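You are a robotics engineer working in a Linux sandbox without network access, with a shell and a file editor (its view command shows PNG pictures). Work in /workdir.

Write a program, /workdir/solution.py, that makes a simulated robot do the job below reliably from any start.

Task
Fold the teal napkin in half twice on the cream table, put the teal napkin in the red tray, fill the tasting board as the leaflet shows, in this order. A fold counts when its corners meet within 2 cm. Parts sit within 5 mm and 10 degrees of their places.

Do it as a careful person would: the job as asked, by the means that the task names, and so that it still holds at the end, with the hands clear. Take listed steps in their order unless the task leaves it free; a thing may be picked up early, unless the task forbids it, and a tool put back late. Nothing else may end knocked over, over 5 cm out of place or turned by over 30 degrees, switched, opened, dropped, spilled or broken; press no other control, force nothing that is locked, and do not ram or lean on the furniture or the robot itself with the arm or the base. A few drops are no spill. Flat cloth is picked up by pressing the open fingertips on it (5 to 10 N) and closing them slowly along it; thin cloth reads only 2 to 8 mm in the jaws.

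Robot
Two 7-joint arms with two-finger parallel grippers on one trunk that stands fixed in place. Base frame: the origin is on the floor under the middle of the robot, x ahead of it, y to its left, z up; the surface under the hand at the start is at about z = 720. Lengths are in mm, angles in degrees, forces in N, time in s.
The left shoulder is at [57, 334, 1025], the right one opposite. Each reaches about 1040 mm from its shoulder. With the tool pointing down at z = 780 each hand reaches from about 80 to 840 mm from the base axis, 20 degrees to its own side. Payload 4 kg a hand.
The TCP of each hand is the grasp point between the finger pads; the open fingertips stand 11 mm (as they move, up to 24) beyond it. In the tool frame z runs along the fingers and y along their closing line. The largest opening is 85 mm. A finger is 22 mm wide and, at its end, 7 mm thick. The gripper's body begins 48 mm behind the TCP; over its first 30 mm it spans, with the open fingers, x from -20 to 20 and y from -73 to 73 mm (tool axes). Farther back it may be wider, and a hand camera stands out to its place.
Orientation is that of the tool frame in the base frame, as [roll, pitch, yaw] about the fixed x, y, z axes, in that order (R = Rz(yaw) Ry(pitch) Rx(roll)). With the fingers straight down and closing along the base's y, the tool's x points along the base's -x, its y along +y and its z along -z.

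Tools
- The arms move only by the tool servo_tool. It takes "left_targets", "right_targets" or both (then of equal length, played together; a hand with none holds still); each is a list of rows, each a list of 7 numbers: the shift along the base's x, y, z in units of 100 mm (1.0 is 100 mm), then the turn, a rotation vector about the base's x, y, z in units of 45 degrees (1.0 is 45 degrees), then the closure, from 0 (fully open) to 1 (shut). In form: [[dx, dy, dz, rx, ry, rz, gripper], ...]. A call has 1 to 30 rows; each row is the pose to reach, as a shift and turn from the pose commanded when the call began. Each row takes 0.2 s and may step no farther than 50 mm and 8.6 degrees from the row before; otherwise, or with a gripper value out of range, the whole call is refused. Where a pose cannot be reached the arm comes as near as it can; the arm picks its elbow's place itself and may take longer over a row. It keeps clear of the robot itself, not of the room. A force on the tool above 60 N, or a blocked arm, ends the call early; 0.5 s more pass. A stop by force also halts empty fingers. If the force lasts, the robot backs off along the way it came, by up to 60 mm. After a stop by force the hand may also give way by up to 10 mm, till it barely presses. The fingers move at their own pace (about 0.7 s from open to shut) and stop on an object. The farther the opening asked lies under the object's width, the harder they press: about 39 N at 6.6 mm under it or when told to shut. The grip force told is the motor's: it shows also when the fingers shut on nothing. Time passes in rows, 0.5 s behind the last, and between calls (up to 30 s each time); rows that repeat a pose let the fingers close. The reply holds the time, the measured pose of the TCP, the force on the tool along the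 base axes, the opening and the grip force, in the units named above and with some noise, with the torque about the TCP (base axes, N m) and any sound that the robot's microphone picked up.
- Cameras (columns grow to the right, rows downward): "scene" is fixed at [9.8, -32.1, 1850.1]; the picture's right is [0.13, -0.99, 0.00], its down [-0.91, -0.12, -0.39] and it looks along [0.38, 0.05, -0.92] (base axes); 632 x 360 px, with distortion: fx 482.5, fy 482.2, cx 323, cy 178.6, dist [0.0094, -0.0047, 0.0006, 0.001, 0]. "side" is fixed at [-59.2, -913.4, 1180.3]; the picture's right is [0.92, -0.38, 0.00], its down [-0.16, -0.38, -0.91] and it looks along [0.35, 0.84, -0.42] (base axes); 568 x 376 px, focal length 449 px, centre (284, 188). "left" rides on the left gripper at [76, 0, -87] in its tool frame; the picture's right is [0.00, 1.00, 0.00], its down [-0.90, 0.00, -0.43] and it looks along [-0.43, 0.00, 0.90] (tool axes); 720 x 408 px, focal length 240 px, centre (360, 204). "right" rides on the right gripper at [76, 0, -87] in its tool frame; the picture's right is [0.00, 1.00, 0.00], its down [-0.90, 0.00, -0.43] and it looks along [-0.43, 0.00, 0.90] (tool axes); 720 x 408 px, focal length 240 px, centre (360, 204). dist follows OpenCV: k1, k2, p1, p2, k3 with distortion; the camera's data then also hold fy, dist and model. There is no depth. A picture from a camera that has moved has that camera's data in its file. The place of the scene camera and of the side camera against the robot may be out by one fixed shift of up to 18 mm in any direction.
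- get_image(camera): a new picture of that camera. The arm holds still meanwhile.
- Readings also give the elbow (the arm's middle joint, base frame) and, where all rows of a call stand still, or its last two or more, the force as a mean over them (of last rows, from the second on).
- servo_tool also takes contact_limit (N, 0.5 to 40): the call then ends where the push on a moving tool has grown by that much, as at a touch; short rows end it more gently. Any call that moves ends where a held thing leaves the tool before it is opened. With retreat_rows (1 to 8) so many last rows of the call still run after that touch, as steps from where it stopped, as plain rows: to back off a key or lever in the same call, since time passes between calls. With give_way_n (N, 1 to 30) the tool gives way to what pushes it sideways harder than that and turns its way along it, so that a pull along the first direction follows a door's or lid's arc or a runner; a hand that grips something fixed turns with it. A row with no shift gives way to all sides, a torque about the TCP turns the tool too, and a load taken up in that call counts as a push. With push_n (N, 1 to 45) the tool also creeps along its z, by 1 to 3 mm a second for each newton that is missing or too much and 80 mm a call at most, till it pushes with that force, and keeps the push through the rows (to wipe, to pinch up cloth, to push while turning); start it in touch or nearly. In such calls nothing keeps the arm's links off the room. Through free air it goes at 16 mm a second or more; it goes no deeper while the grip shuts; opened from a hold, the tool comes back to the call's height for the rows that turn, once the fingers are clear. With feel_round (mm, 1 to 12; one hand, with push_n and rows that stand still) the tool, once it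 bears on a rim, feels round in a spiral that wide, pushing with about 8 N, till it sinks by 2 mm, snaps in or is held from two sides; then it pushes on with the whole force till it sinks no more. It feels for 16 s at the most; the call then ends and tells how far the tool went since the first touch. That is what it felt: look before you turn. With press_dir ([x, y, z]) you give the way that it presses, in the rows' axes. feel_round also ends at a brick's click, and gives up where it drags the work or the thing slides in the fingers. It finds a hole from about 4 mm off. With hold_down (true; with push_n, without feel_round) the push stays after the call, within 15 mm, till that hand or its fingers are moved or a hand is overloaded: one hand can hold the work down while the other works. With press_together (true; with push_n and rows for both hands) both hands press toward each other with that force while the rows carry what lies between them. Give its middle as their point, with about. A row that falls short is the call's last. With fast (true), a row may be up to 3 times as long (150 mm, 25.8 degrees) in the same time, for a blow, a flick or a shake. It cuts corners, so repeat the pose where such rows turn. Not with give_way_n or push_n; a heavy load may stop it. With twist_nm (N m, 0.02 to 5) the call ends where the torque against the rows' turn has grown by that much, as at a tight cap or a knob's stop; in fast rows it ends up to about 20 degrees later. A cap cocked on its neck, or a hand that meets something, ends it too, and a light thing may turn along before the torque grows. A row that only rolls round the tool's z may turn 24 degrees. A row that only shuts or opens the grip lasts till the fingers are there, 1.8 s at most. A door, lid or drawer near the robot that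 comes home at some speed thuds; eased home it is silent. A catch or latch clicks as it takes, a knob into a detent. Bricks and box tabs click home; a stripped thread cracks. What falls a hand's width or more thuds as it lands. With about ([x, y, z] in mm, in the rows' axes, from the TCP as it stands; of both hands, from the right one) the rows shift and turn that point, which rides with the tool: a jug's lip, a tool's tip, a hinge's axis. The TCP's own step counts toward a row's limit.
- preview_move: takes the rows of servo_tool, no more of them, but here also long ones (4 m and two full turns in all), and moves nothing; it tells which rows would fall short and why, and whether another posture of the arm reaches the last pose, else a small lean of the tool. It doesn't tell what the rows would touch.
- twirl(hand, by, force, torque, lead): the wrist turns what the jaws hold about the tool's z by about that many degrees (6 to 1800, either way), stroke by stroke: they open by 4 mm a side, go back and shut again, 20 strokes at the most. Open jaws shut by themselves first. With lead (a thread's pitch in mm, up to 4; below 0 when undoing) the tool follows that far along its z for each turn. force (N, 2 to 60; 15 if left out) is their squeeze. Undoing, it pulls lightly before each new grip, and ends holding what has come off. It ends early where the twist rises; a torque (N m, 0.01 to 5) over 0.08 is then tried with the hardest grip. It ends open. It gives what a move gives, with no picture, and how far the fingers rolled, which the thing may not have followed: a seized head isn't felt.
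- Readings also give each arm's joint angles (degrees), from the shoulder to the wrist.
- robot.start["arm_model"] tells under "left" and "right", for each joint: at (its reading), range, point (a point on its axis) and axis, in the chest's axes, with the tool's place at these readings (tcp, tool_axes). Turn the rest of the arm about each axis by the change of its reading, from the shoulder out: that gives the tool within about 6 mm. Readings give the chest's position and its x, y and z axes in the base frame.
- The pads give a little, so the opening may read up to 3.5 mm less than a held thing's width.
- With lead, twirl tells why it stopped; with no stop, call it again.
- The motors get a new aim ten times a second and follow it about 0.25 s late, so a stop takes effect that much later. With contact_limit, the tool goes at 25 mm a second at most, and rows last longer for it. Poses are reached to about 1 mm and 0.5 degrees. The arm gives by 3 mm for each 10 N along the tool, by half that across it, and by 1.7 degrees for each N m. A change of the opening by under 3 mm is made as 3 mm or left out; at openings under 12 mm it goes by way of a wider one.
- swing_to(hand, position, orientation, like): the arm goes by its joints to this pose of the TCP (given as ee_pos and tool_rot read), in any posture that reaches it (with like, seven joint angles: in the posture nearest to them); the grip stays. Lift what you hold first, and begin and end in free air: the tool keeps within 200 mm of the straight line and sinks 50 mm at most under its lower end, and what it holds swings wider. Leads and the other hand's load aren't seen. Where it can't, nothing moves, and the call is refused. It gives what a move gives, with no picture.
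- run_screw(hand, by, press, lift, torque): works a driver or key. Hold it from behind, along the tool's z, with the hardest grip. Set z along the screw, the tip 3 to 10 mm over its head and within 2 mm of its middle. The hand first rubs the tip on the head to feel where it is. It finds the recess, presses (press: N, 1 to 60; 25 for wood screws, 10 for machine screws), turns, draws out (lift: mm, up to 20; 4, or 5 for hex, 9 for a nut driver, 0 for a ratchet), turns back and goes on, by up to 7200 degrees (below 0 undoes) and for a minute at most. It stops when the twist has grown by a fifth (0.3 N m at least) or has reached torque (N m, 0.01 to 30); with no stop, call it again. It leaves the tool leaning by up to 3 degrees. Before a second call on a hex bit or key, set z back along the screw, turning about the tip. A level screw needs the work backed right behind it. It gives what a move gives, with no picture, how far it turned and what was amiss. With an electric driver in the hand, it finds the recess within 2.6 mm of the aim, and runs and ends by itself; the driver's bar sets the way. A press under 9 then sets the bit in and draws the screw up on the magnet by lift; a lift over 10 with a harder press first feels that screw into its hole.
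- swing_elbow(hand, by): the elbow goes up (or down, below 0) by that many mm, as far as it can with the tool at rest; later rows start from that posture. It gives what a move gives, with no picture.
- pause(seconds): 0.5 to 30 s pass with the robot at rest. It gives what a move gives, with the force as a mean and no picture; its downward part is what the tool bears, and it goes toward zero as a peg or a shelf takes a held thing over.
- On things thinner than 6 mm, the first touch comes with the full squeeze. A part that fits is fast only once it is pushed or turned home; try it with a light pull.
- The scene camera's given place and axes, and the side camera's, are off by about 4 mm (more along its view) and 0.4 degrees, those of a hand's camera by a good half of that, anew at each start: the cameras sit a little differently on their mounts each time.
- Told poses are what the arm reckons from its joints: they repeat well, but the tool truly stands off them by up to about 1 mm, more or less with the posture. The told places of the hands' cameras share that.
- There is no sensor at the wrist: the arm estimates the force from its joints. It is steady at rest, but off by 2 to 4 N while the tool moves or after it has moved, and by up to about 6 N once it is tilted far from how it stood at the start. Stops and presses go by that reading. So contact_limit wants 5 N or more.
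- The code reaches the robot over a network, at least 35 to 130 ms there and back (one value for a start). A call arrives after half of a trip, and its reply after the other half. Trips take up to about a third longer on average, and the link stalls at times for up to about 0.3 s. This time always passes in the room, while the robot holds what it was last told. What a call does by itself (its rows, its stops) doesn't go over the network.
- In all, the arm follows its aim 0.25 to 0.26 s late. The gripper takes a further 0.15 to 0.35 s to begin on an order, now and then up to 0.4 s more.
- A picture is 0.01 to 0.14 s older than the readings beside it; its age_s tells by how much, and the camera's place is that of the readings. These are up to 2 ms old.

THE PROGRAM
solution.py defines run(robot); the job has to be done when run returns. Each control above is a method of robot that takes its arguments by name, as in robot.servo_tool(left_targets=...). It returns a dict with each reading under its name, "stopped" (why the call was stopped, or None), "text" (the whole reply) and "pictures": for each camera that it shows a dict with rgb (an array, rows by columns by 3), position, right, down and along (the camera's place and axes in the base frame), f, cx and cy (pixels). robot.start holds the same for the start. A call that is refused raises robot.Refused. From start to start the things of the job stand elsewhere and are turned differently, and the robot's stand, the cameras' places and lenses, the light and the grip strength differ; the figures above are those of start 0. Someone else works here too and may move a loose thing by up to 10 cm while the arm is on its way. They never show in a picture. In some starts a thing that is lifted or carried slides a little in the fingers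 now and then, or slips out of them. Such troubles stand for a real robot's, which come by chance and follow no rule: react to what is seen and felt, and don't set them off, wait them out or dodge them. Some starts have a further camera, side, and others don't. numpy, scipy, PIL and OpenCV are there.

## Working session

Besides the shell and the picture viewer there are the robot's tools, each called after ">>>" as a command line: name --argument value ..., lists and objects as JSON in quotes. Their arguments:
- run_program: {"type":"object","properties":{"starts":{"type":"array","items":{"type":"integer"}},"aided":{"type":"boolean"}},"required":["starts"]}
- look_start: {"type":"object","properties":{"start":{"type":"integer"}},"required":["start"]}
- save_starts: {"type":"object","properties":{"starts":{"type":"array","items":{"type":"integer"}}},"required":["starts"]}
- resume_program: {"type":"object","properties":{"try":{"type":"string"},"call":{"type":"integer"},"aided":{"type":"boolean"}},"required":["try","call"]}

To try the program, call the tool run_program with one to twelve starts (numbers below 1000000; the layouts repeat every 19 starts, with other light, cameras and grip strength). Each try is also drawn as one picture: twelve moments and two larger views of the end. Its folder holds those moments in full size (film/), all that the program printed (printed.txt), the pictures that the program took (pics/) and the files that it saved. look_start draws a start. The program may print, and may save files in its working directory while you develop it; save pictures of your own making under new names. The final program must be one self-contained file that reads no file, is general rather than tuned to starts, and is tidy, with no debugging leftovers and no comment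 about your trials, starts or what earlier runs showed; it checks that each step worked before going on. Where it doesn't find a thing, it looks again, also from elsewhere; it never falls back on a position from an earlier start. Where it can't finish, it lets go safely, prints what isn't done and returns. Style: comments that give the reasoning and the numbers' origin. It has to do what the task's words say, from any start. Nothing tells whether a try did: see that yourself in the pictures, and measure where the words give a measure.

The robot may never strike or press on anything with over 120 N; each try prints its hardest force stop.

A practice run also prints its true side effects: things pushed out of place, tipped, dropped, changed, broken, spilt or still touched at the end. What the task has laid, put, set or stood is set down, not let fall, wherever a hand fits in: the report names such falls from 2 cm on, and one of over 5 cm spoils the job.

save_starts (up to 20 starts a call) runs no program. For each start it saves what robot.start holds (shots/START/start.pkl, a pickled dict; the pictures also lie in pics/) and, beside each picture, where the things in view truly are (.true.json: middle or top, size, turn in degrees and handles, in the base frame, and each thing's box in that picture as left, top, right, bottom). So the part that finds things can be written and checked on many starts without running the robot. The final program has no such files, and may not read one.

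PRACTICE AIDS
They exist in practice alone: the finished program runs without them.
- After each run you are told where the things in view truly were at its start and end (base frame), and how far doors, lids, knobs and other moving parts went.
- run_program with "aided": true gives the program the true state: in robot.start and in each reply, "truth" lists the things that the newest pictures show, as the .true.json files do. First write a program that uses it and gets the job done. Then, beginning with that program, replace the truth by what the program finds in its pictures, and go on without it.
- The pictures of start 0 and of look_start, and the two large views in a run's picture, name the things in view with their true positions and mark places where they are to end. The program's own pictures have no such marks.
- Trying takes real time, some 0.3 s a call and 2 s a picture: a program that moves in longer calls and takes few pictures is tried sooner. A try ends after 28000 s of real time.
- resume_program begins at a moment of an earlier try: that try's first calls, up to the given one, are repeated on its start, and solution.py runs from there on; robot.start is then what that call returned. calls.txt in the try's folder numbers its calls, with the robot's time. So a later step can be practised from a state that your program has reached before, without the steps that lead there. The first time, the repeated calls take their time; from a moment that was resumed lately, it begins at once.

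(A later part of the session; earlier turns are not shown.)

```bash
cd /workdir; wc -l src/*.py; cat build.sh; cat exp/e20.py; cat exp/common.py
```

```text
   408 src/a_motion.py
   242 src/b_room.py
   353 src/c_find.py
   153 src/d_outline.py
   285 src/e_cloth.py
   493 src/f_napkin.py
    80 src/f_tray.py
   491 src/g_parts.py
    44 src/h_run.py
  2549 total
#!/bin/bash
cd /workdir; cat src/*.py > solution.py; for f in "$@"; do cat exp/$f.py >> solution.py; done; python3 -m py_compile solution.py; date
run0=run; Arms=X
Dbg.now=lambda s:time.strftime("%H:%M:%S")
def _safe(f):
    def g(*a,**k):
        try: return f(*a,**k)
        except Limit: raise
        except Exception as e: open('log.txt','a').write('DBGERR %r\n'%e)
    return g
for _n in ('truth','cloth','found','aim','part','stray','tipped'): setattr(Dbg,_n,_safe(getattr(Dbg,_n)))
def run(robot):
    dbg.cap=1020
    try: run0(robot)
    except Limit: log('LIMIT')

import time,os,glob
class Limit(Exception): pass
class Dbg:
    a=None; cap=1e9
    def log(s,*a):
        with open('log.txt','a') as f: print(*a,file=f)
    V={}
    def var(s,k,d): return s.V.get(k,d)
    cap2=1e9
    def limit(s,cap=None):
        if s.a.reply['clock']>(cap or s.cap): raise Limit()
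    def ws(s): return ' '.join(f"{h[0]} {s.a.width(h)}/{s.a.squeeze(h):.0f}" for h in HANDS)
    def own(s):
        n=s.a.truth.get('teal napkin'); return n and np.array(n['own_corners'])
    def truth(s,tag,cam=None):
        if not s.a.aided: 
            s.log(s.a.reply['clock'],tag); return
        if cam: s.a.picture(cam)
        o=s.own(); d=lambda i,j:round(norm(o[i]-o[j])); n=s.a.truth['teal napkin']
        s.log(s.a.reply['clock'],'#%d'%s.a.n,tag,o.astype(int).tolist(),'d',d(0,1),d(1,2),d(2,3),d(3,0),'x',d(0,2),d(1,3),'top',n['top_z'],'open',n['lies_open'])
    def cloth(s,tag,o,held=None):
        s.truth(tag)
        if o.area: s.log('    area %.2f'%(o.area/SIDE**2),o.whole,o.rectangle().size.round(1),[(c.p.round().tolist(),round(c.angle),np.round(c.lengths).tolist(),round(c.blunt))+(() if held is None else (round(norm(at(c.p,TABLE)-held)),)) for c in o.corners if c.angle<125])
    NAMES={'table':'cream table','board':'tasting board','rack':'garnish rack','leaflet':'tasting leaflet','tray':'red tray','number':'table number','spoon':'gelato spoon','wafer':'wafer roll'}
    def near(s,name,xy):
        name=s.NAMES.get(name,name if 'taster' in name else name+' taster')
        c=[t for t in getattr(s.a,'all',[]) if t['name']==name]
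        return min(c,key=lambda t:norm(np.array(t.get('centre',t.get('top'))[:2])-xy[:2]),default=None)
    def found(s,name,box,rating):
        t=s.near(name,box.centre)
        s.log('  found',name,'%.2f'%rating,box.centre.round(),*(('err',(box.centre-t.get('centre',t.get('top'))[:2]).round(1),'' if name in FLAVOURS else round(wrap(box.yaw-t['yaw'],90),1)) if t else ()))
    def aim(s,name,xy):
        s.cur=name; t=s.near(name,xy); s.log(s.a.reply['clock'],'#%d'%s.a.n,'AIM',name,(xy[:2]-t['centre'][:2]).round(1) if t else '')
    def part(s,tag,parts=None,mouth=None):
        a=s.a; out=[]; r=a.reply; snd=[l for l in r['text'].split('\n') if 'click' in l or 'thud' in l]
        if a.aided and tag in('LOST',): a.picture('scene')
        if parts: s.foot=parts.foot_place(); out=['foot',s.foot.round(1)]+(['to mouth',(s.foot-mouth).round(1)] if mouth is not None else [])
        t=s.near(s.cur,s.foot) if hasattr(s,'foot') else None
        if t: out+=['true',np.array(t['centre'][:2]+t['foot_top_z'][:1]).astype(int),'tilt',t['tilt'],'yaw',t['yaw']]
        s.log('  ',r['clock'],tag,*out,'w',a.width('left'),a.squeeze('left'),'F',a.force('left').round(),*snd)
dbg=Dbg(); log=dbg.log; np.set_printoptions(suppress=True)
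class X(Arms):
    def __init__(s,robot):
        super().__init__(robot); s.truth={}; s.keep(robot.start); s.aided=bool(s.truth); dbg.a=s; s.n=0
    def keep(s,r):
        if r.get('truth'):
            s.all=r['truth']
            for t in r['truth']: s.truth[t['name']]=t
    def call(s,tool,**k):
        r=super().call(tool,**k); s.keep(r); s.n+=1
        if r['stopped'] and 'contact_limit' not in k: log('STOP',tool,r['stopped'])
        odd=[l[:170]+str([np.round(r[h+'_elbow']).tolist() for h in HANDS]) for l in r['text'].split('\n') if 'short' in l or 'sound' in l or 'heard' in l]
        if odd: log('TEXT',r['clock'],odd)
        return r
    def picture(s,c):
        r=s.robot.get_image(camera=c); s.keep(r); s.n+=1
        if c not in HANDS: return None
        v=View(r['pictures'][c], s.width(c), s.lens[c], s.cream.get(c)); s.cream.setdefault(c,v.cream); return v
    def thing(s,name): return s.truth.get(name)
    def st(s,h,tag=''):
        p=s.pose(h); log(f"{tag} t={s.reply['clock']} {h} p={p.p} yaw={p.yaw:.1f} lean={p.lean.round(1)} F={s.force(h)} w={s.width(h)} q={np.round(s.reply[h+'_joint angles']).tolist()}")
def home(a):
    r=a.call('swing_to',hand='left',position=[340,330,1050],orientation=[180,0,-90],like=[0,20,-10,90,5,70,80]); a.unwrap_yaw('left')
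def start_no(): return int(os.getcwd().split('start')[-1])
def _stray(s,st,h):
    if not hasattr(st,'middle'): s.log(s.a.reply['clock'],'STRAY none',h); return
    out=[]
    t=s.near(st.kind,st.middle) if s.a.aided else None
    if t: out=['err',(st.middle-t['centre']).round(1),'true tilt',t['tilt'],'yaw',t['yaw']]
    s.log(s.a.reply['clock'],'#%d'%s.a.n,'STRAY',st.kind,h,'fit %.2f'%st.misfit,st.middle.round(),'tilt',round(np.degrees(np.arccos(st.axis[2]))),'head',round(bearing(st.axis)),'across',round(bearing(st.across)),*out)
Dbg.stray=_stray
def _tipped(s,name,rim,axis,r):
    t=s.near(name,rim) if s.a.aided else None; s.cur=name+' taster'
    s.log(s.a.reply['clock'],'#%d'%s.a.n,'TIPPED',name,'r %.2f'%r,rim.round(),'tilt',round(np.degrees(np.arccos(axis[2]))),'az',round(bearing(axis)),*(['err',(rim-5*axis-t['centre']).round(1),'true tilt',t['tilt']] if t else []))
Dbg.tipped=_tipped
```

```bash
cd /workdir; cat src/f_napkin.py
```

```text
class Napkin(Cloth):
    """Spreads the napkin, folds it twice and lays it in the tray."""

    def __init__(self, job, tray, centre):
        super().__init__(job, centre)
        self.tray = tray
        self.spine = None   # once it is folded twice: the direction from its middle to the last fold
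        self.spot = None    # the square of free table on which it is to lie flat
        self.tail = None    # a corner that is known to be a true one
        self.stacked = False   # whether other corners lie under that one
        self.tried = []     # places in the heap that were no good to start from
        self.handled = 0    # how often it has been trailed

    def choose_spot(self):
        """Chooses the square nearest to the robot's middle that leaves room for the hands beside the board and rack.

        The tray and the tasters can be moved out of its way; it gives way to the tasters where that costs little.
        """
        x, rim = max(self.room.near_edge + SIDE / 2 + 20, 450.0), np.linspace(-1, 1, 15) * SIDE / 2

        def leftmost(without, room):
            for y in np.arange(-20.0, -400, -5):
                hem = np.stack([x + rim, np.full(len(rim), y + SIDE / 2)], 1)
                if all(self.room.gap(hem - [0, inside], without).min() > room for inside in (0, 70, 140)):
                    break
            return y

        y, generous = leftmost(FLAVOURS + ("tray",), 55), leftmost(("tray",), 55)
        self.spot = Box((x, generous if generous > max(y - 70, -190) else y), 0, (SIDE, SIDE), 0)
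        dbg.log('spot', self.spot.centre)  #D

    def work_area(self):
        """The spot and the strip between it and the table's near edge."""
        strip = self.spot.centre[0] - SIDE / 2 - self.room.near_edge
        return Box(self.spot.centre - [strip / 2, 0], 0, (SIDE + strip, SIDE), 0)

    # ---- spreading

    def look_left(self, over, height=340.0):
        return Outline(self.job.view("left", over, height, 180), self.room)

    def fan_out(self):
        """Trails the napkin from the right hand, so that the corner farthest from it lies free at the tail."""
        spot, length = self.spot, np.sqrt(2) * SIDE - 15 - self.grip["right"][0]
        tail = np.array([445.0, spot.centre[1] + 75])   # no farther out, or the left hand could not reach it
        end = self.held_at("right", at(tail - [0, length + 10], TABLE + 55), 90)
        self.trail({"right": end}, -spot.axes[1], self.over_table(length, length, 55))
        outline = self.look_left(tail - [0, 80])
        dbg.cloth('fan', outline, self.tips("right"))  #D
        return outline

    def take_hem(self, tail):
        """Pinches a hem of the tail's corner; gives the span of cloth between the hands, and that hem's skew to it."""
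        # The far hem is the better one: the larger flap then comes to lie on top.
        k = max((0, 1), key=lambda k: min(tail.lengths[k], 100) + 15 * np.sign(tail.legs[k][0] - tail.legs[1 - k][0]))
        inward = perp(tail.legs[k]) * np.sign(perp(tail.legs[k]) @ tail.inward)
        along = np.clip(tail.lengths[k] - 25, 50, 110)
        pose = self.pinch_pose("left", tail.p + along * tail.legs[k] + HEM_DEPTH * inward, bearing(inward))
        self.job.travel("left", pose.shifted(60 * UP))
        self.pinch_at("left", pose, bearing(inward))
        # What the fingers cover and gather does not count.
        inset = self.grip["right"][0] / np.sqrt(2)
        span = np.hypot(SIDE - along - PINCH_OPENING / 2 - inset, SIDE - HEM_DEPTH - 11 - inset) - 8
        dbg.log('  hem', k, np.round(tail.lengths), 'span', round(span))  #D
        return span, 30 * np.sign(perp(self.tips("right")[:2] - pose.p[:2]) @ inward)

    def tent(self, tail):
        """Trails the napkin from the right hand's corner and from the tail; it falls into two flaps, each with a corner.

        Held by a hem of the tail, the flaps are unequal, and the larger one's corner stands out as a single layer.
        But a sharp tail is folded along its diagonal, with its two hems on each other, and is held by its tip.
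        """
        if 65 < tail.angle < 115 and max(tail.lengths) > 75:
            (span, skew), flap = self.take_hem(tail), 0.78 * SIDE
        else:
            self.take_corner("left", tail, HEAP_CORNER)
            span = min(norm(self.tips("left") - self.tips("right")) + 12, np.sqrt(2) * SIDE - self.grip["left"][0] - self.grip["right"][0])
            skew, flap = 0, 0.73 * SIDE
            dbg.log('  tip span', round(span))  #D
        left = np.array([self.room.near_edge + 330, self.spot.centre[1] + 115 + 25 * (not skew)])
        right = left - [0, span]
        self.trail({"left": self.held_at("left", at(left, self.floor(left) + 12), -90 + skew),
                    "right": self.held_at("right", at(right, self.floor(right) + 12), 90 + 7 * bool(skew))},
                   heading(0), self.over_edge(flap, left[0], 18))
        self.let_go({"left": 15 * heading(0)})
        outline = self.look_left(left - [110, 0.4 * span])
        dbg.cloth('tent', outline, self.tips("right"))  #D
        return outline

    def open_out(self, corner):
        """Starts from one corner, lays a neighbour of it open, and trails the napkin flat by two corners."""
        single, self.stacked = self.stacked, False
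        self.take_corner("right", corner, HEAP_CORNER, single=single)
        outline, held = self.fan_out(), self.tips("right")
        tail = max(outline.corners, key=lambda c: norm(c.p - held[:2]), default=None)
        if tail is None:
            raise Setback("the napkin did not trail out")
        self.tail = tail   # whatever the hand holds, what hung lowest is a corner
        if norm(at(tail.p, TABLE) - held) < 1.1 * SIDE:
            self.stacked = True
            raise Setback("the first grip was not on one corner alone")
        outline, held = self.tent(tail), self.tips("right")
        tail = self.tail = max(outline.corners, key=lambda c: norm(c.p - held[:2]), default=tail)
        found = [c for c in outline.corners if 0.68 * SIDE < norm(at(c.p, TABLE) - held) < 1.05 * SIDE
                 and abs(c.angle - 88) < 24 and c.misses(held) < 28 and min(c.lengths) > 20]
        if not found:
            raise Setback("no second corner shows")
        corner = min(found, key=lambda c: abs(c.angle - 90) + c.misses(held) - 0.3 * min(*c.lengths, 50))
        sign = np.sign(perp(corner.p - held[:2]) @ corner.inward)
        # A tail that lies clean belongs to a large flap underneath, whose face is not the one that the hand holds.
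        if self.hem_faults(tail, corner) < 25 and min(tail.lengths) > 45:
            self.let_go({"right": 20 * heading(-90)})
            self.lay_flat(tail, corner, sign)
        else:
            away = self.arms.pose("right").but(lean=30 * heading(90))   # takes that forearm out of the left hand's way
            self.carry({"right": self.job.in_reach("right", away.but(p=held - TIP * away.axes[:, 2]))})
            self.take_corner("left", corner, FREE_CORNER, 90 - bearing(corner.p - held[:2]), single=True)
            self.lay_flat(None, None, sign)

    def lay_flat(self, left, right, sign):
        """Takes the two ends of a hem and trails the napkin onto the spot: away from the robot if sign is 1."""
        ends = {}
        if left:
            turn = wrap(90 - bearing(left.p - right.p))
            self.job.travel("left", self.job.camera_over("left", left.p + [0, 60], 300, 180))
            self.take_corner("right", right, turn=turn)
            self.take_corner("left", left, turn=turn)
        self.tail = None
        dbg.log('  flat', bool(left), sign)  #D
        for hand, side in zip(HANDS, (1, -1)):
            # Each ridge shortens the hem between the hands by about a sixth of the opening that gathered it.
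            (depth, opening), outward = self.grip[hand], np.array([sign, side])
            end = self.spot.place(outward * (SIDE / 2 - depth / np.sqrt(2) - np.array([0, opening / 6])))
            ends[hand] = self.held_at(hand, at(end, TABLE + 10), bearing(-outward))
        length = SIDE - 22
        course = self.over_edge(length, end[0], 10) if sign > 0 else self.over_table(length, length, 10)
        self.trail(ends, sign * self.spot.axes[0], course)
        dbg.truth('trailed', 'scene')  #D
        for hand, pose in ends.items():
            self.iron(hand, pose.shifted(-8 * UP))

    @staticmethod
    def hem_faults(a, b):
        """How far, in degrees and millimetres, two corners are from being the ends of one open hem."""
        length = norm(a.p - b.p)
        return abs(a.angle - 90) + abs(b.angle - 90) + a.misses(b.p) + b.misses(a.p) + a.blunt + b.blunt + max(abs(length - SIDE + 5) - 10, 0)

    def neighbours(self, outline):
        """The two corners that are most surely the ends of one hem, as `lay_flat` takes them; or None."""
        pairs = []
        for a in outline.corners:
            for b in outline.corners:
                way = a.p - b.p
                if way[1] > -60 and self.hem_faults(a, b) < 60:
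                    short = sum(max(60 - length, 0) for length in a.lengths + b.lengths)
                    sign = np.sign(perp(way) @ (outline.centre - a.p))
                    # A hem that is tucked under comes free at the tail, but not at a side, where it makes the tail narrow.
                    tail = outline.points[sign * (outline.points - a.p) @ perp(unit(way)) > 0.75 * SIDE]
                    tucked = np.clip(SIDE - 12 - np.ptp(tail @ unit(way)), 0, 18) if len(tail) > 100 else 0
                    cost = self.hem_faults(a, b) + 0.3 * short + 0.2 * abs(wrap(bearing(way) - 90)) - 15 * sign + 2.5 * tucked
                    pairs.append((cost, a, b, sign))
        return min(pairs, key=lambda pair: pair[0])[1:] if pairs and outline.area > 0.55 * SIDE ** 2 else None

    def first_corner(self, outline):
        """A true corner is sharp, has straight legs and stands far out of the heap."""
        usual = 75 if outline.area < 0.3 * SIDE ** 2 else 88   # in a heap the corners are arched and look sharper

        def merit(c):
            again = any(norm(c.p - place) < 25 for place in self.tried)
            return min(*c.lengths, 40) + norm(c.p - outline.centre) - abs(c.angle - usual) - 2 * c.blunt + 0.4 * c.p[1] - 200 * again

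        corner = max(outline.corners, key=merit, default=None)
        if corner is None:
            corner = Corner(outline.points[np.argmax(outline.points[:, 1])], (heading(-45), heading(-135)), (0, 0))
        self.tried.append(corner.p)
        return corner

    def spread(self, slack=0):
        """Works until the napkin lies flat, but for `slack` mm in a hem; gives its corners."""
        smoothed = 0
        while self.arms.reply["clock"] < PATIENCE:
            outline = self.look()
            corners = outline.square()
            dbg.limit()  #D
            try:
                if self.tray.keep_clear(self.work_area(), outline):
                    continue
                # A hem that one pull has left short is tucked under, which only trailing undoes.
                hopeful = corners and smoothed < 3 and (not smoothed or shortest_hem(corners) > SIDE - 27)
                if hopeful and self.smooth(corners, smoothed):
                    smoothed += 1
                    continue
                # The more it has been handled, the more creases there are that nothing will take out.
                flaw = min(6 + self.handled, 12)
                if corners and max(c.blunt for c in corners) < flaw and shortest_hem(corners) > SIDE - 13 - max(flaw, slack):
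                    return corners
                pair, smoothed, self.handled = self.neighbours(outline), 0, self.handled + 1
                tail, self.tail = self.tail and outline.corner_like(self.tail, 50), None
                if pair:
                    self.lay_flat(*pair)
                else:
                    self.open_out(tail or self.first_corner(outline))
            except Setback as why:
                dbg.log('SETBACK', why)  #D
                self.put_down(self.spot.place((0, 0) if self.holds("left") else (140, -130)))   # the tail is to stay uncovered
        raise GiveUp("the napkin would not lie flat")

    def smooth(self, corners, again):
        """Flattens creased and curled corners and stretches the shorter diagonal; tells whether there was need.

        Wrinkles along one diagonal shorten the other, and no folds can bring the corners of a rhombus together.
        """
        faulty = [(hand, c) for hand, c in zip(("right", "right", "left", "left"), corners) if c.angle < 80 or c.blunt > 4.5 + again]
        for hand, corner in faulty:
            dbg.log('  smooth', hand, round(corner.angle), round(corner.blunt, 1))  #D
            if corner.blunt > 7.5 and again != 1:
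                self.iron_corner(hand, corner, False)
            elif corner.blunt > 4.5:
                self.uncurl(hand, corner)
            else:
                self.iron_corner(hand, corner, True)
        shorter, longer = sorted([[("right", corners[0].p), ("left", corners[2].p)], [("left", corners[3].p), ("right", corners[1].p)]],
                                 key=lambda pair: norm(pair[0][1] - pair[1][1]))
        (holder, near), (puller, far) = shorter
        way, short = unit(far - near), max(norm(longer[0][1] - longer[1][1]), np.sqrt(2) * SIDE - 8) - norm(far - near)
        short = max(short, SIDE - 12 - shortest_hem(corners))   # the same pull opens a pleat in a hem
        rhombus = short > 9 + 4 * again
        if rhombus:
            for hand, place in ((holder, near + 45 * way), (puller, far - 45 * way)):
                pose = self.pinch_pose(hand, place, bearing(way), 30.0)
                self.job.travel(hand, pose.shifted(30 * UP))
                now = self.touch(hand, pose)
                if hand == holder:
                    self.press({hand: [now] * 2}, hold_down=True)
            pull = at((short + 12) * way, 0)
            self.press({puller: [now.shifted(pull * part) for part in (0, 0.25, 0.5, 0.75, 1, 1, 1)]})
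            dbg.truth('pulled', 'scene')  #D
            self.press({puller: [now.shifted(pull * part) for part in (0.8, 0.6, 0.5)]})
            self.arms.move({hand: self.arms.pose(hand).shifted(40 * UP) for hand in HANDS}, step=20)
        return rhombus or bool(faulty)

    # ---- folding

    def fold(self, stretch, end):
        """Lifts the fold's line so that both halves hang alike, and draws them over the table's near edge up to x = end.

        Stretched between the hands, the halves cannot hang askew; drawn over the edge, neither lags behind the other.
        """
        arms, edge = self.arms, self.room.near_edge
        dbg.truth('pinched', 'right')  #D
        taken, left, right = {hand: arms.pose(hand) for hand in HANDS}, self.tips("left"), self.tips("right")
        middle, half, turn = (left + right) / 2, (norm((left - right)[:2]) + stretch) / 2, 90 - bearing(left - right)
        length = (SIDE - FOLD_OPENING) / 2 + 4

        def station(x, height, pitch=30, part=1.0):
            """Both hands' poses. Their fingers point back, as far as reach allows, the way that the cloth will trail."""
            for pitch in sorted(range(0, 46, 3), key=lambda other: abs(other - pitch)):
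                poses = {}
                for hand, side in zip(HANDS, (1, -1)):
                    pose = taken[hand].turned(turn * part)
                    pose.lean = pose.lean * [1 - part, 1] - pitch * heading(0)
                    tips = at([x, middle[1]] + side * half * heading(90 - turn * (1 - part)), TABLE + 2 + height)
                    poses[hand] = pose.but(p=tips - TIP * pose.axes[:, 2])
                if all(arms.reaches(hand, pose) for hand, pose in poses.items()):
                    break
            return poses

        def through(stations, **options):
            self.carry({hand: [poses[hand] for poses in stations] for hand in HANDS}, **options)

        # The hems go down in the gap between the table and the robot's stand, which may be only 50 mm wide, and they
        # splay by 20 mm each way. So they pass the stand's top on the table's side, and the table's on the stand's side.
        dip = max(edge - 45, (edge + STAND[0]) / 2 + 12)
        through([station(middle[0], 35, 0, 0), station(middle[0], 65, 0, 0)], step=20)
        dbg.log('  lifted', dbg.ws())  #D
        through([station(middle[0], length + 45, 0, 0), station(edge + 70, length + 45), station(dip + 15, length + 45)], step=20, rest=3)
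        dbg.truth('hang', 'right'); dbg.log('  ', dbg.ws())  #D
        through([station(dip + x, length + z) for x, z in ((15, 8), (-25, 6), (-25, -12), (0, -20))], step=10)
        through([station(dip, 20)], step=16, rest=2)
        dbg.truth('dipped', 'right')  #D
        through([station(edge + 30, 20), station(edge + 110, 18), station(edge + 190, 14), station(end, 14)], step=14)
        dbg.truth('dragged', 'right')  #D
        self.lay_over(dict.fromkeys(HANDS, heading(0)))
        arms.move({hand: arms.pose(hand).shifted([-28, 90 * side, 60]).but(lean=(0, 0)) for hand, side in zip(HANDS, (1, -1))}, step=25)
        self.centre = np.array([end - SIDE / 4, middle[1]])

    def pitched(self, hand, like, tips, way, pitch):
        """The pose `like` with its fingertips at `tips`, pointing back against `way` by `pitch` or as reach allows."""
        for pitch in sorted(range(-21, 46, 3), key=lambda other: abs(other - pitch)):
            pose = like.but(lean=(like.lean @ perp(way)) * perp(way) - pitch * way)
            pose.p = tips - TIP * pose.axes[:, 2]
            if self.arms.reaches(hand, pose):
                break
        return pose

    def lay_over(self, ways):
        """Lets go of a fold and rises slantwise along the way that it was drawn, so that its ridge falls forwards."""
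        # Jaws that stayed weak hold a wad, which swells and needs more room to come free.
        now = {hand: self.arms.pose(hand).but(opening=20.0 if self.arms.squeeze(hand) > 9 else 36.0) for hand in ways}
        self.arms.move(now, rest=2)
        self.withdraw({hand: [now[hand].shifted(at(15 * way, 40)), now[hand].shifted(at(18 * way, 80))] for hand, way in ways.items()}, 16)

    def score(self, corners):
        """Marks the second fold's line in the near and far hems, so that both layers will rise there and nowhere else.

        The far hem will lie face down, so it needs a furrow: that is what two ridges side by side leave between them.
        """
        near, far = (corners[0].p + corners[3].p) / 2, (corners[1].p + corners[2].p) / 2
        way = unit(far - near)
        # What is left of the first ridge draws the hem's middle towards it by 5 mm.
        for place in [far - HEM_DEPTH * way + aside * perp(way) for aside in (17, -13)] + [near + HEM_DEPTH * way]:
            pose = self.pinch_pose("right", place, bearing(way))
            self.job.travel("right", pose.shifted(30 * UP))
            self.job.go({"right": [pose.shifted(9 * UP), pose.shifted(3 * UP)]})
            self.gather(["right"])
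            dbg.truth('scored', 'right')  #D
            self.flatten({"right": PINCH_OPENING + 9})
            dbg.truth('ironed')  #D

    def first_fold(self, corners):
        right, left = (corners[0].p + corners[1].p) / 2, (corners[2].p + corners[3].p) / 2
        across, grips = unit(left - right), {}
        for hand, hem, side in (("right", right, -1), ("left", left, 1)):
            grips[hand] = self.pinch_pose(hand, hem - side * HEM_DEPTH * across, bearing(across), FOLD_OPENING)
            self.job.travel(hand, grips[hand].shifted(50 * UP))
        self.pinch_layers(grips, 1)
        self.fold(8, self.spot.centre[0] + SIDE / 4)

    def oblong(self, height=400.0, yaw=-90.0):
        """The rectangle round the folded napkin, its first axis the longer."""
        outline = self.look(height, yaw, TABLE + 4)
        box = outline.rectangle()
        if box.size[0] < box.size[1]:
            box = Box(box.centre, box.yaw + 90, box.size[::-1], 0)
        return box, outline

    def dab(self, places, yaw, opening):
        """Presses the cloth flat at some places, with the fingertips coming down to 1 mm above the table."""
        yaw = self.arms.allowed_yaw("right", np.mean(places, axis=0), yaw, 180)
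        poses = [self.job.leaning("right", at(place, TABLE + 1), tip_reach(opening), yaw, opening, level=True) for place in places]
        self.job.travel("right", poses[0].shifted(35 * UP))
        for pose in poses:
            self.job.go({"right": [pose.shifted(35 * UP), pose.shifted(8 * UP), pose, pose, pose, pose.shifted(35 * UP)]})

    def slide(self, box, centre, turn):
        """Presses the wide-open fingertips on the folded napkin, which then slides and turns with them as a whole."""
        yaw = self.arms.allowed_yaw("right", box.centre, box.yaw + 90, 180, -140 - turn / 2)
        pose = Pose(at(box.centre, TABLE + tip_reach(FULL_OPEN) + 3), yaw)
        self.job.travel("right", pose.shifted(16 * UP))
        now = self.touch("right", pose)
        self.arms.move({"right": now.but(p=at(centre, now.p[2]), yaw=now.yaw + turn)}, step=20, push_n=5, press_dir=[0, 0, -1])
        self.job.go({"right": self.arms.pose("right").shifted(60 * UP)})
        self.centre = centre

    def turn_lengthwise(self):
        box, outline = self.oblong(yaw=-180)
        out = box.axes[1] * np.sign(box.axes[1][0])
        dbg.log('  CHECK first', box.size.round(1))  #D
        if np.any(box.size > (SIDE + 14, SIDE / 2 + 12)):   # corners 20 mm apart make it 10 mm too large; the loop adds some
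            self.reject("first", outline)
        # Once the fold's loop is creased it can no longer roll; tips that have been pinched before may still be curled.
        self.dab([box.centre + (box.size[1] / 2 - 9) * out + along * SIDE * perp(out) for along in (-1 / 3, 0, 1 / 3)], box.yaw + 90, 45.0)
        tips = [outline.corner_near(box.centre - SIDE / 4 * out + side * SIDE / 2 * perp(out), 35) for side in (1, -1)]
        if any(tips):
            self.dab([tip.p + 7 * tip.inward for tip in tips if tip], box.yaw + 90, 0.0)
        dbg.truth('creased', 'scene')  #D
        # The hands can only work side by side, so the long way must lie along x; the first fold's loop goes to the left.
        self.slide(box, self.spot.centre, wrap(-box.yaw, 180) % 180)

    def second_fold(self):
        box, outline = self.oblong()
        box.yaw = wrap(box.yaw, 180)
        near, far = (getattr(outline.corner_near(p, 35), "p", p) for p in box.corners()[:2])
        way = unit(far - near)
        across, middle = perp(way), (near + far) / 2 + SIDE / 4 * perp(way)

        def grip(side, depth, lean):
            """The hands work close together, so their cameras face outwards and they lean away from each other."""
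            place = outline.edge_towards(middle, side * across) - side * depth * across
            pose = Pose(at(place, TABLE + 11 * np.sin(np.radians(lean))), bearing(way) + side * 270, -lean * side * across, FOLD_OPENING)
            return pose.but(p=pose.p - tip_reach(FOLD_OPENING) * pose.axes[:, 2])

        left, right = grip(1, 21, 21), grip(-1, 19, 6)
        for hand, pose, side in (("right", right, -1), ("left", left, 1)):
            self.job.travel(hand, pose.shifted(at(100 * side * across, 150)))
            self.job.go({hand: pose.shifted(40 * UP)})
        self.pinch_layers({"left": left, "right": right}, 2)
        self.fold(5, max(self.room.near_edge + 191, 480))
        self.spine = heading(0)
        box, outline = self.folded()
        dbg.log('  CHECK second', box.size.round(1), 'fill %.3f' % (outline.area / box.size.prod()), 'notch %.1f' % outline.notch(box))  #D
        # Layers out of line make the pile too large or ragged, or leave a notch, which the outline widens by a millimetre.
        if box.size.max() > SIDE / 2 + 11 or outline.area < 0.93 * box.size.prod() or outline.notch(box) > 21:
            self.reject("second", outline)
        self.dab([box.place([box.size[0] / 2 - 9, y]) for y in (40, -40)], box.yaw, 45.0)   # creased, the fold cannot roll

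    def reject(self, which, outline):
        """The open corners trail at the near right; the uppermost of them undoes the folds when it is lifted."""
        self.tail, self.stacked = min(outline.corners, key=lambda c: c.p.sum(), default=None), True
        self.tried.clear()
        raise Setback(f"the corners of the {which} fold do not meet")

    def fold_twice(self):
        """Begins afresh whenever a fold goes wrong, but does not undo the last one if there is no time to do it again."""
        def action():
            if self.arms.reply["clock"] > PATIENCE - 350:
                raise GiveUp("the corners would not meet")
            self.spine = None
            corners = self.spread()
            dbg.log('FLAT', self.arms.reply['clock'], dbg.now())  #D
            self.score(corners)
            self.first_fold(self.spread(22))   # the scores keep some of the hems, but only where the second fold will be
            self.turn_lengthwise()
            self.second_fold()

        try:
            self.job.retry(action, lambda: self.put_down(self.spot.centre), 8)
        finally:
            self.put_down(self.spot.centre)

    # ---- tray

    def folded(self, height=330.0):
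        """The rectangle round the twice folded napkin, its first axis towards the last fold."""
        outline = self.look(height, z=TABLE + 6)
        box = outline.rectangle()
        turns = round(wrap(bearing(self.spine) - box.yaw) / 90)
        box = Box(box.centre, box.yaw + 90 * turns, box.size[::-1] if turns % 2 else box.size, 0)
        self.spine = box.axes[0]
        return box, outline

    def into_tray(self):
        """Draws the napkin over the tray's corner by its own middle, where all layers are one. It never hangs."""
        tray = self.tray.look()
        box, outline = self.folded()
        # Its last fold faces 45 degrees aside of the way. It sets out 318 mm from the tray's middle, which is both half
        # diagonals and room for the hand, and ends where its leading corner is its own half diagonal past that middle.
        aside, back, reach = 45, 318, 112

        def trouble(way):
            stage = tray.centre - back * way
            tight = max(self.room.table.distance(stage) + 110, 0) + max(125 - self.room.gap(stage, ["tray"]), 0)
            tight += norm(self.arms.overreach("right", Pose(at(stage, TABLE + 15), 0)))
            return norm(stage - box.centre) + 10 * tight + 0.3 * abs(wrap(bearing(way) - box.yaw - aside))

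        way = min((heading(tray.yaw + aside + 90 * k) for k in range(4)), key=trouble)
        stage = tray.centre - back * way
        for _ in range(3):
            turn = wrap(bearing(way) - box.yaw - aside)
            if abs(turn) < 12 and abs((stage - box.centre) @ perp(way)) < 25 and -15 < (stage - box.centre) @ way < 80:
                break
            self.slide(box, stage, turn)
            self.spine = heading(bearing(way) - aside)
            box, outline = self.folded()
            dbg.truth('staged'); dbg.log('  turn', round(turn), 'left', round(wrap(bearing(way) - box.yaw - aside)), (stage - box.centre).round())  #D
        out = heading(box.yaw + aside)
        tip = outline.edge_towards(box.centre, out)
        # One finger stands on the layers and the other on the table behind the corner, which it pushes up between the pads.
        ridge = 34.0
        place = tip + (7 - ridge) / 2 * out
        pose = self.pinch_pose("right", place, bearing(out) + 90, ridge + 7)
        pose.lean -= 2 * out
        self.job.travel("right", pose.shifted(60 * UP))
        if not self.pinch("right", pose, bearing(-out), 4, 5.0):
            raise Setback("the fingers shut on no cloth")
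        dbg.truth('spine', 'right')  #D
        # The fingertips pass 20 mm over the rim, and go on as they sink to the tray's floor, to keep the cloth taut.
        end, taken = tray.centre + (reach - ridge) * way, self.arms.pose("right").turned(wrap(bearing(way) - bearing(out)))
        high, pitch = TABLE + 38, 30
        course = [(at(place + 8 * out, high), pitch / 3), (at(end - 110 * way, high), pitch), (at(end - 30 * way, high - 8), pitch), (at(end, TABLE + 16), pitch)]
        poses = [self.pitched("right", taken, point, way, pitch) for point, pitch in course]
        self.tray.touched = True
        self.carry({"right": poses[:2]}, step=14)
        dbg.truth('half', 'right')  #D
        self.carry({"right": poses[2:]}, step=14)
        dbg.truth('drawn', 'right')  #D
        self.lay_over({"right": way})
        self.centre, self.spine = tray.centre, heading(bearing(way) - aside)
        for attempt in range(4):
            tray, (box, outline) = self.tray.look(), self.folded()
            off = tray.centre - box.centre
            if np.abs(tray.local(box.centre)).max() > 65:
                raise Setback("the napkin was left behind")
            if np.abs(tray.local(outline.points)).max() < 110 + 2 * attempt:   # the rim's outer edge is at 114
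                return
            if attempt < 3:
                # The tray is light and goes part of the way with it.
                dbg.log('  nudge', tray.local(box.centre).round(), round(wrap(tray.yaw - box.yaw, 90)))  #D
                self.tray.touched = True
                self.slide(box, tray.centre + 0.5 * bool(attempt) * off, wrap(tray.yaw - box.yaw, 90))
        raise GiveUp("the napkin lies on the tray's rim")
```

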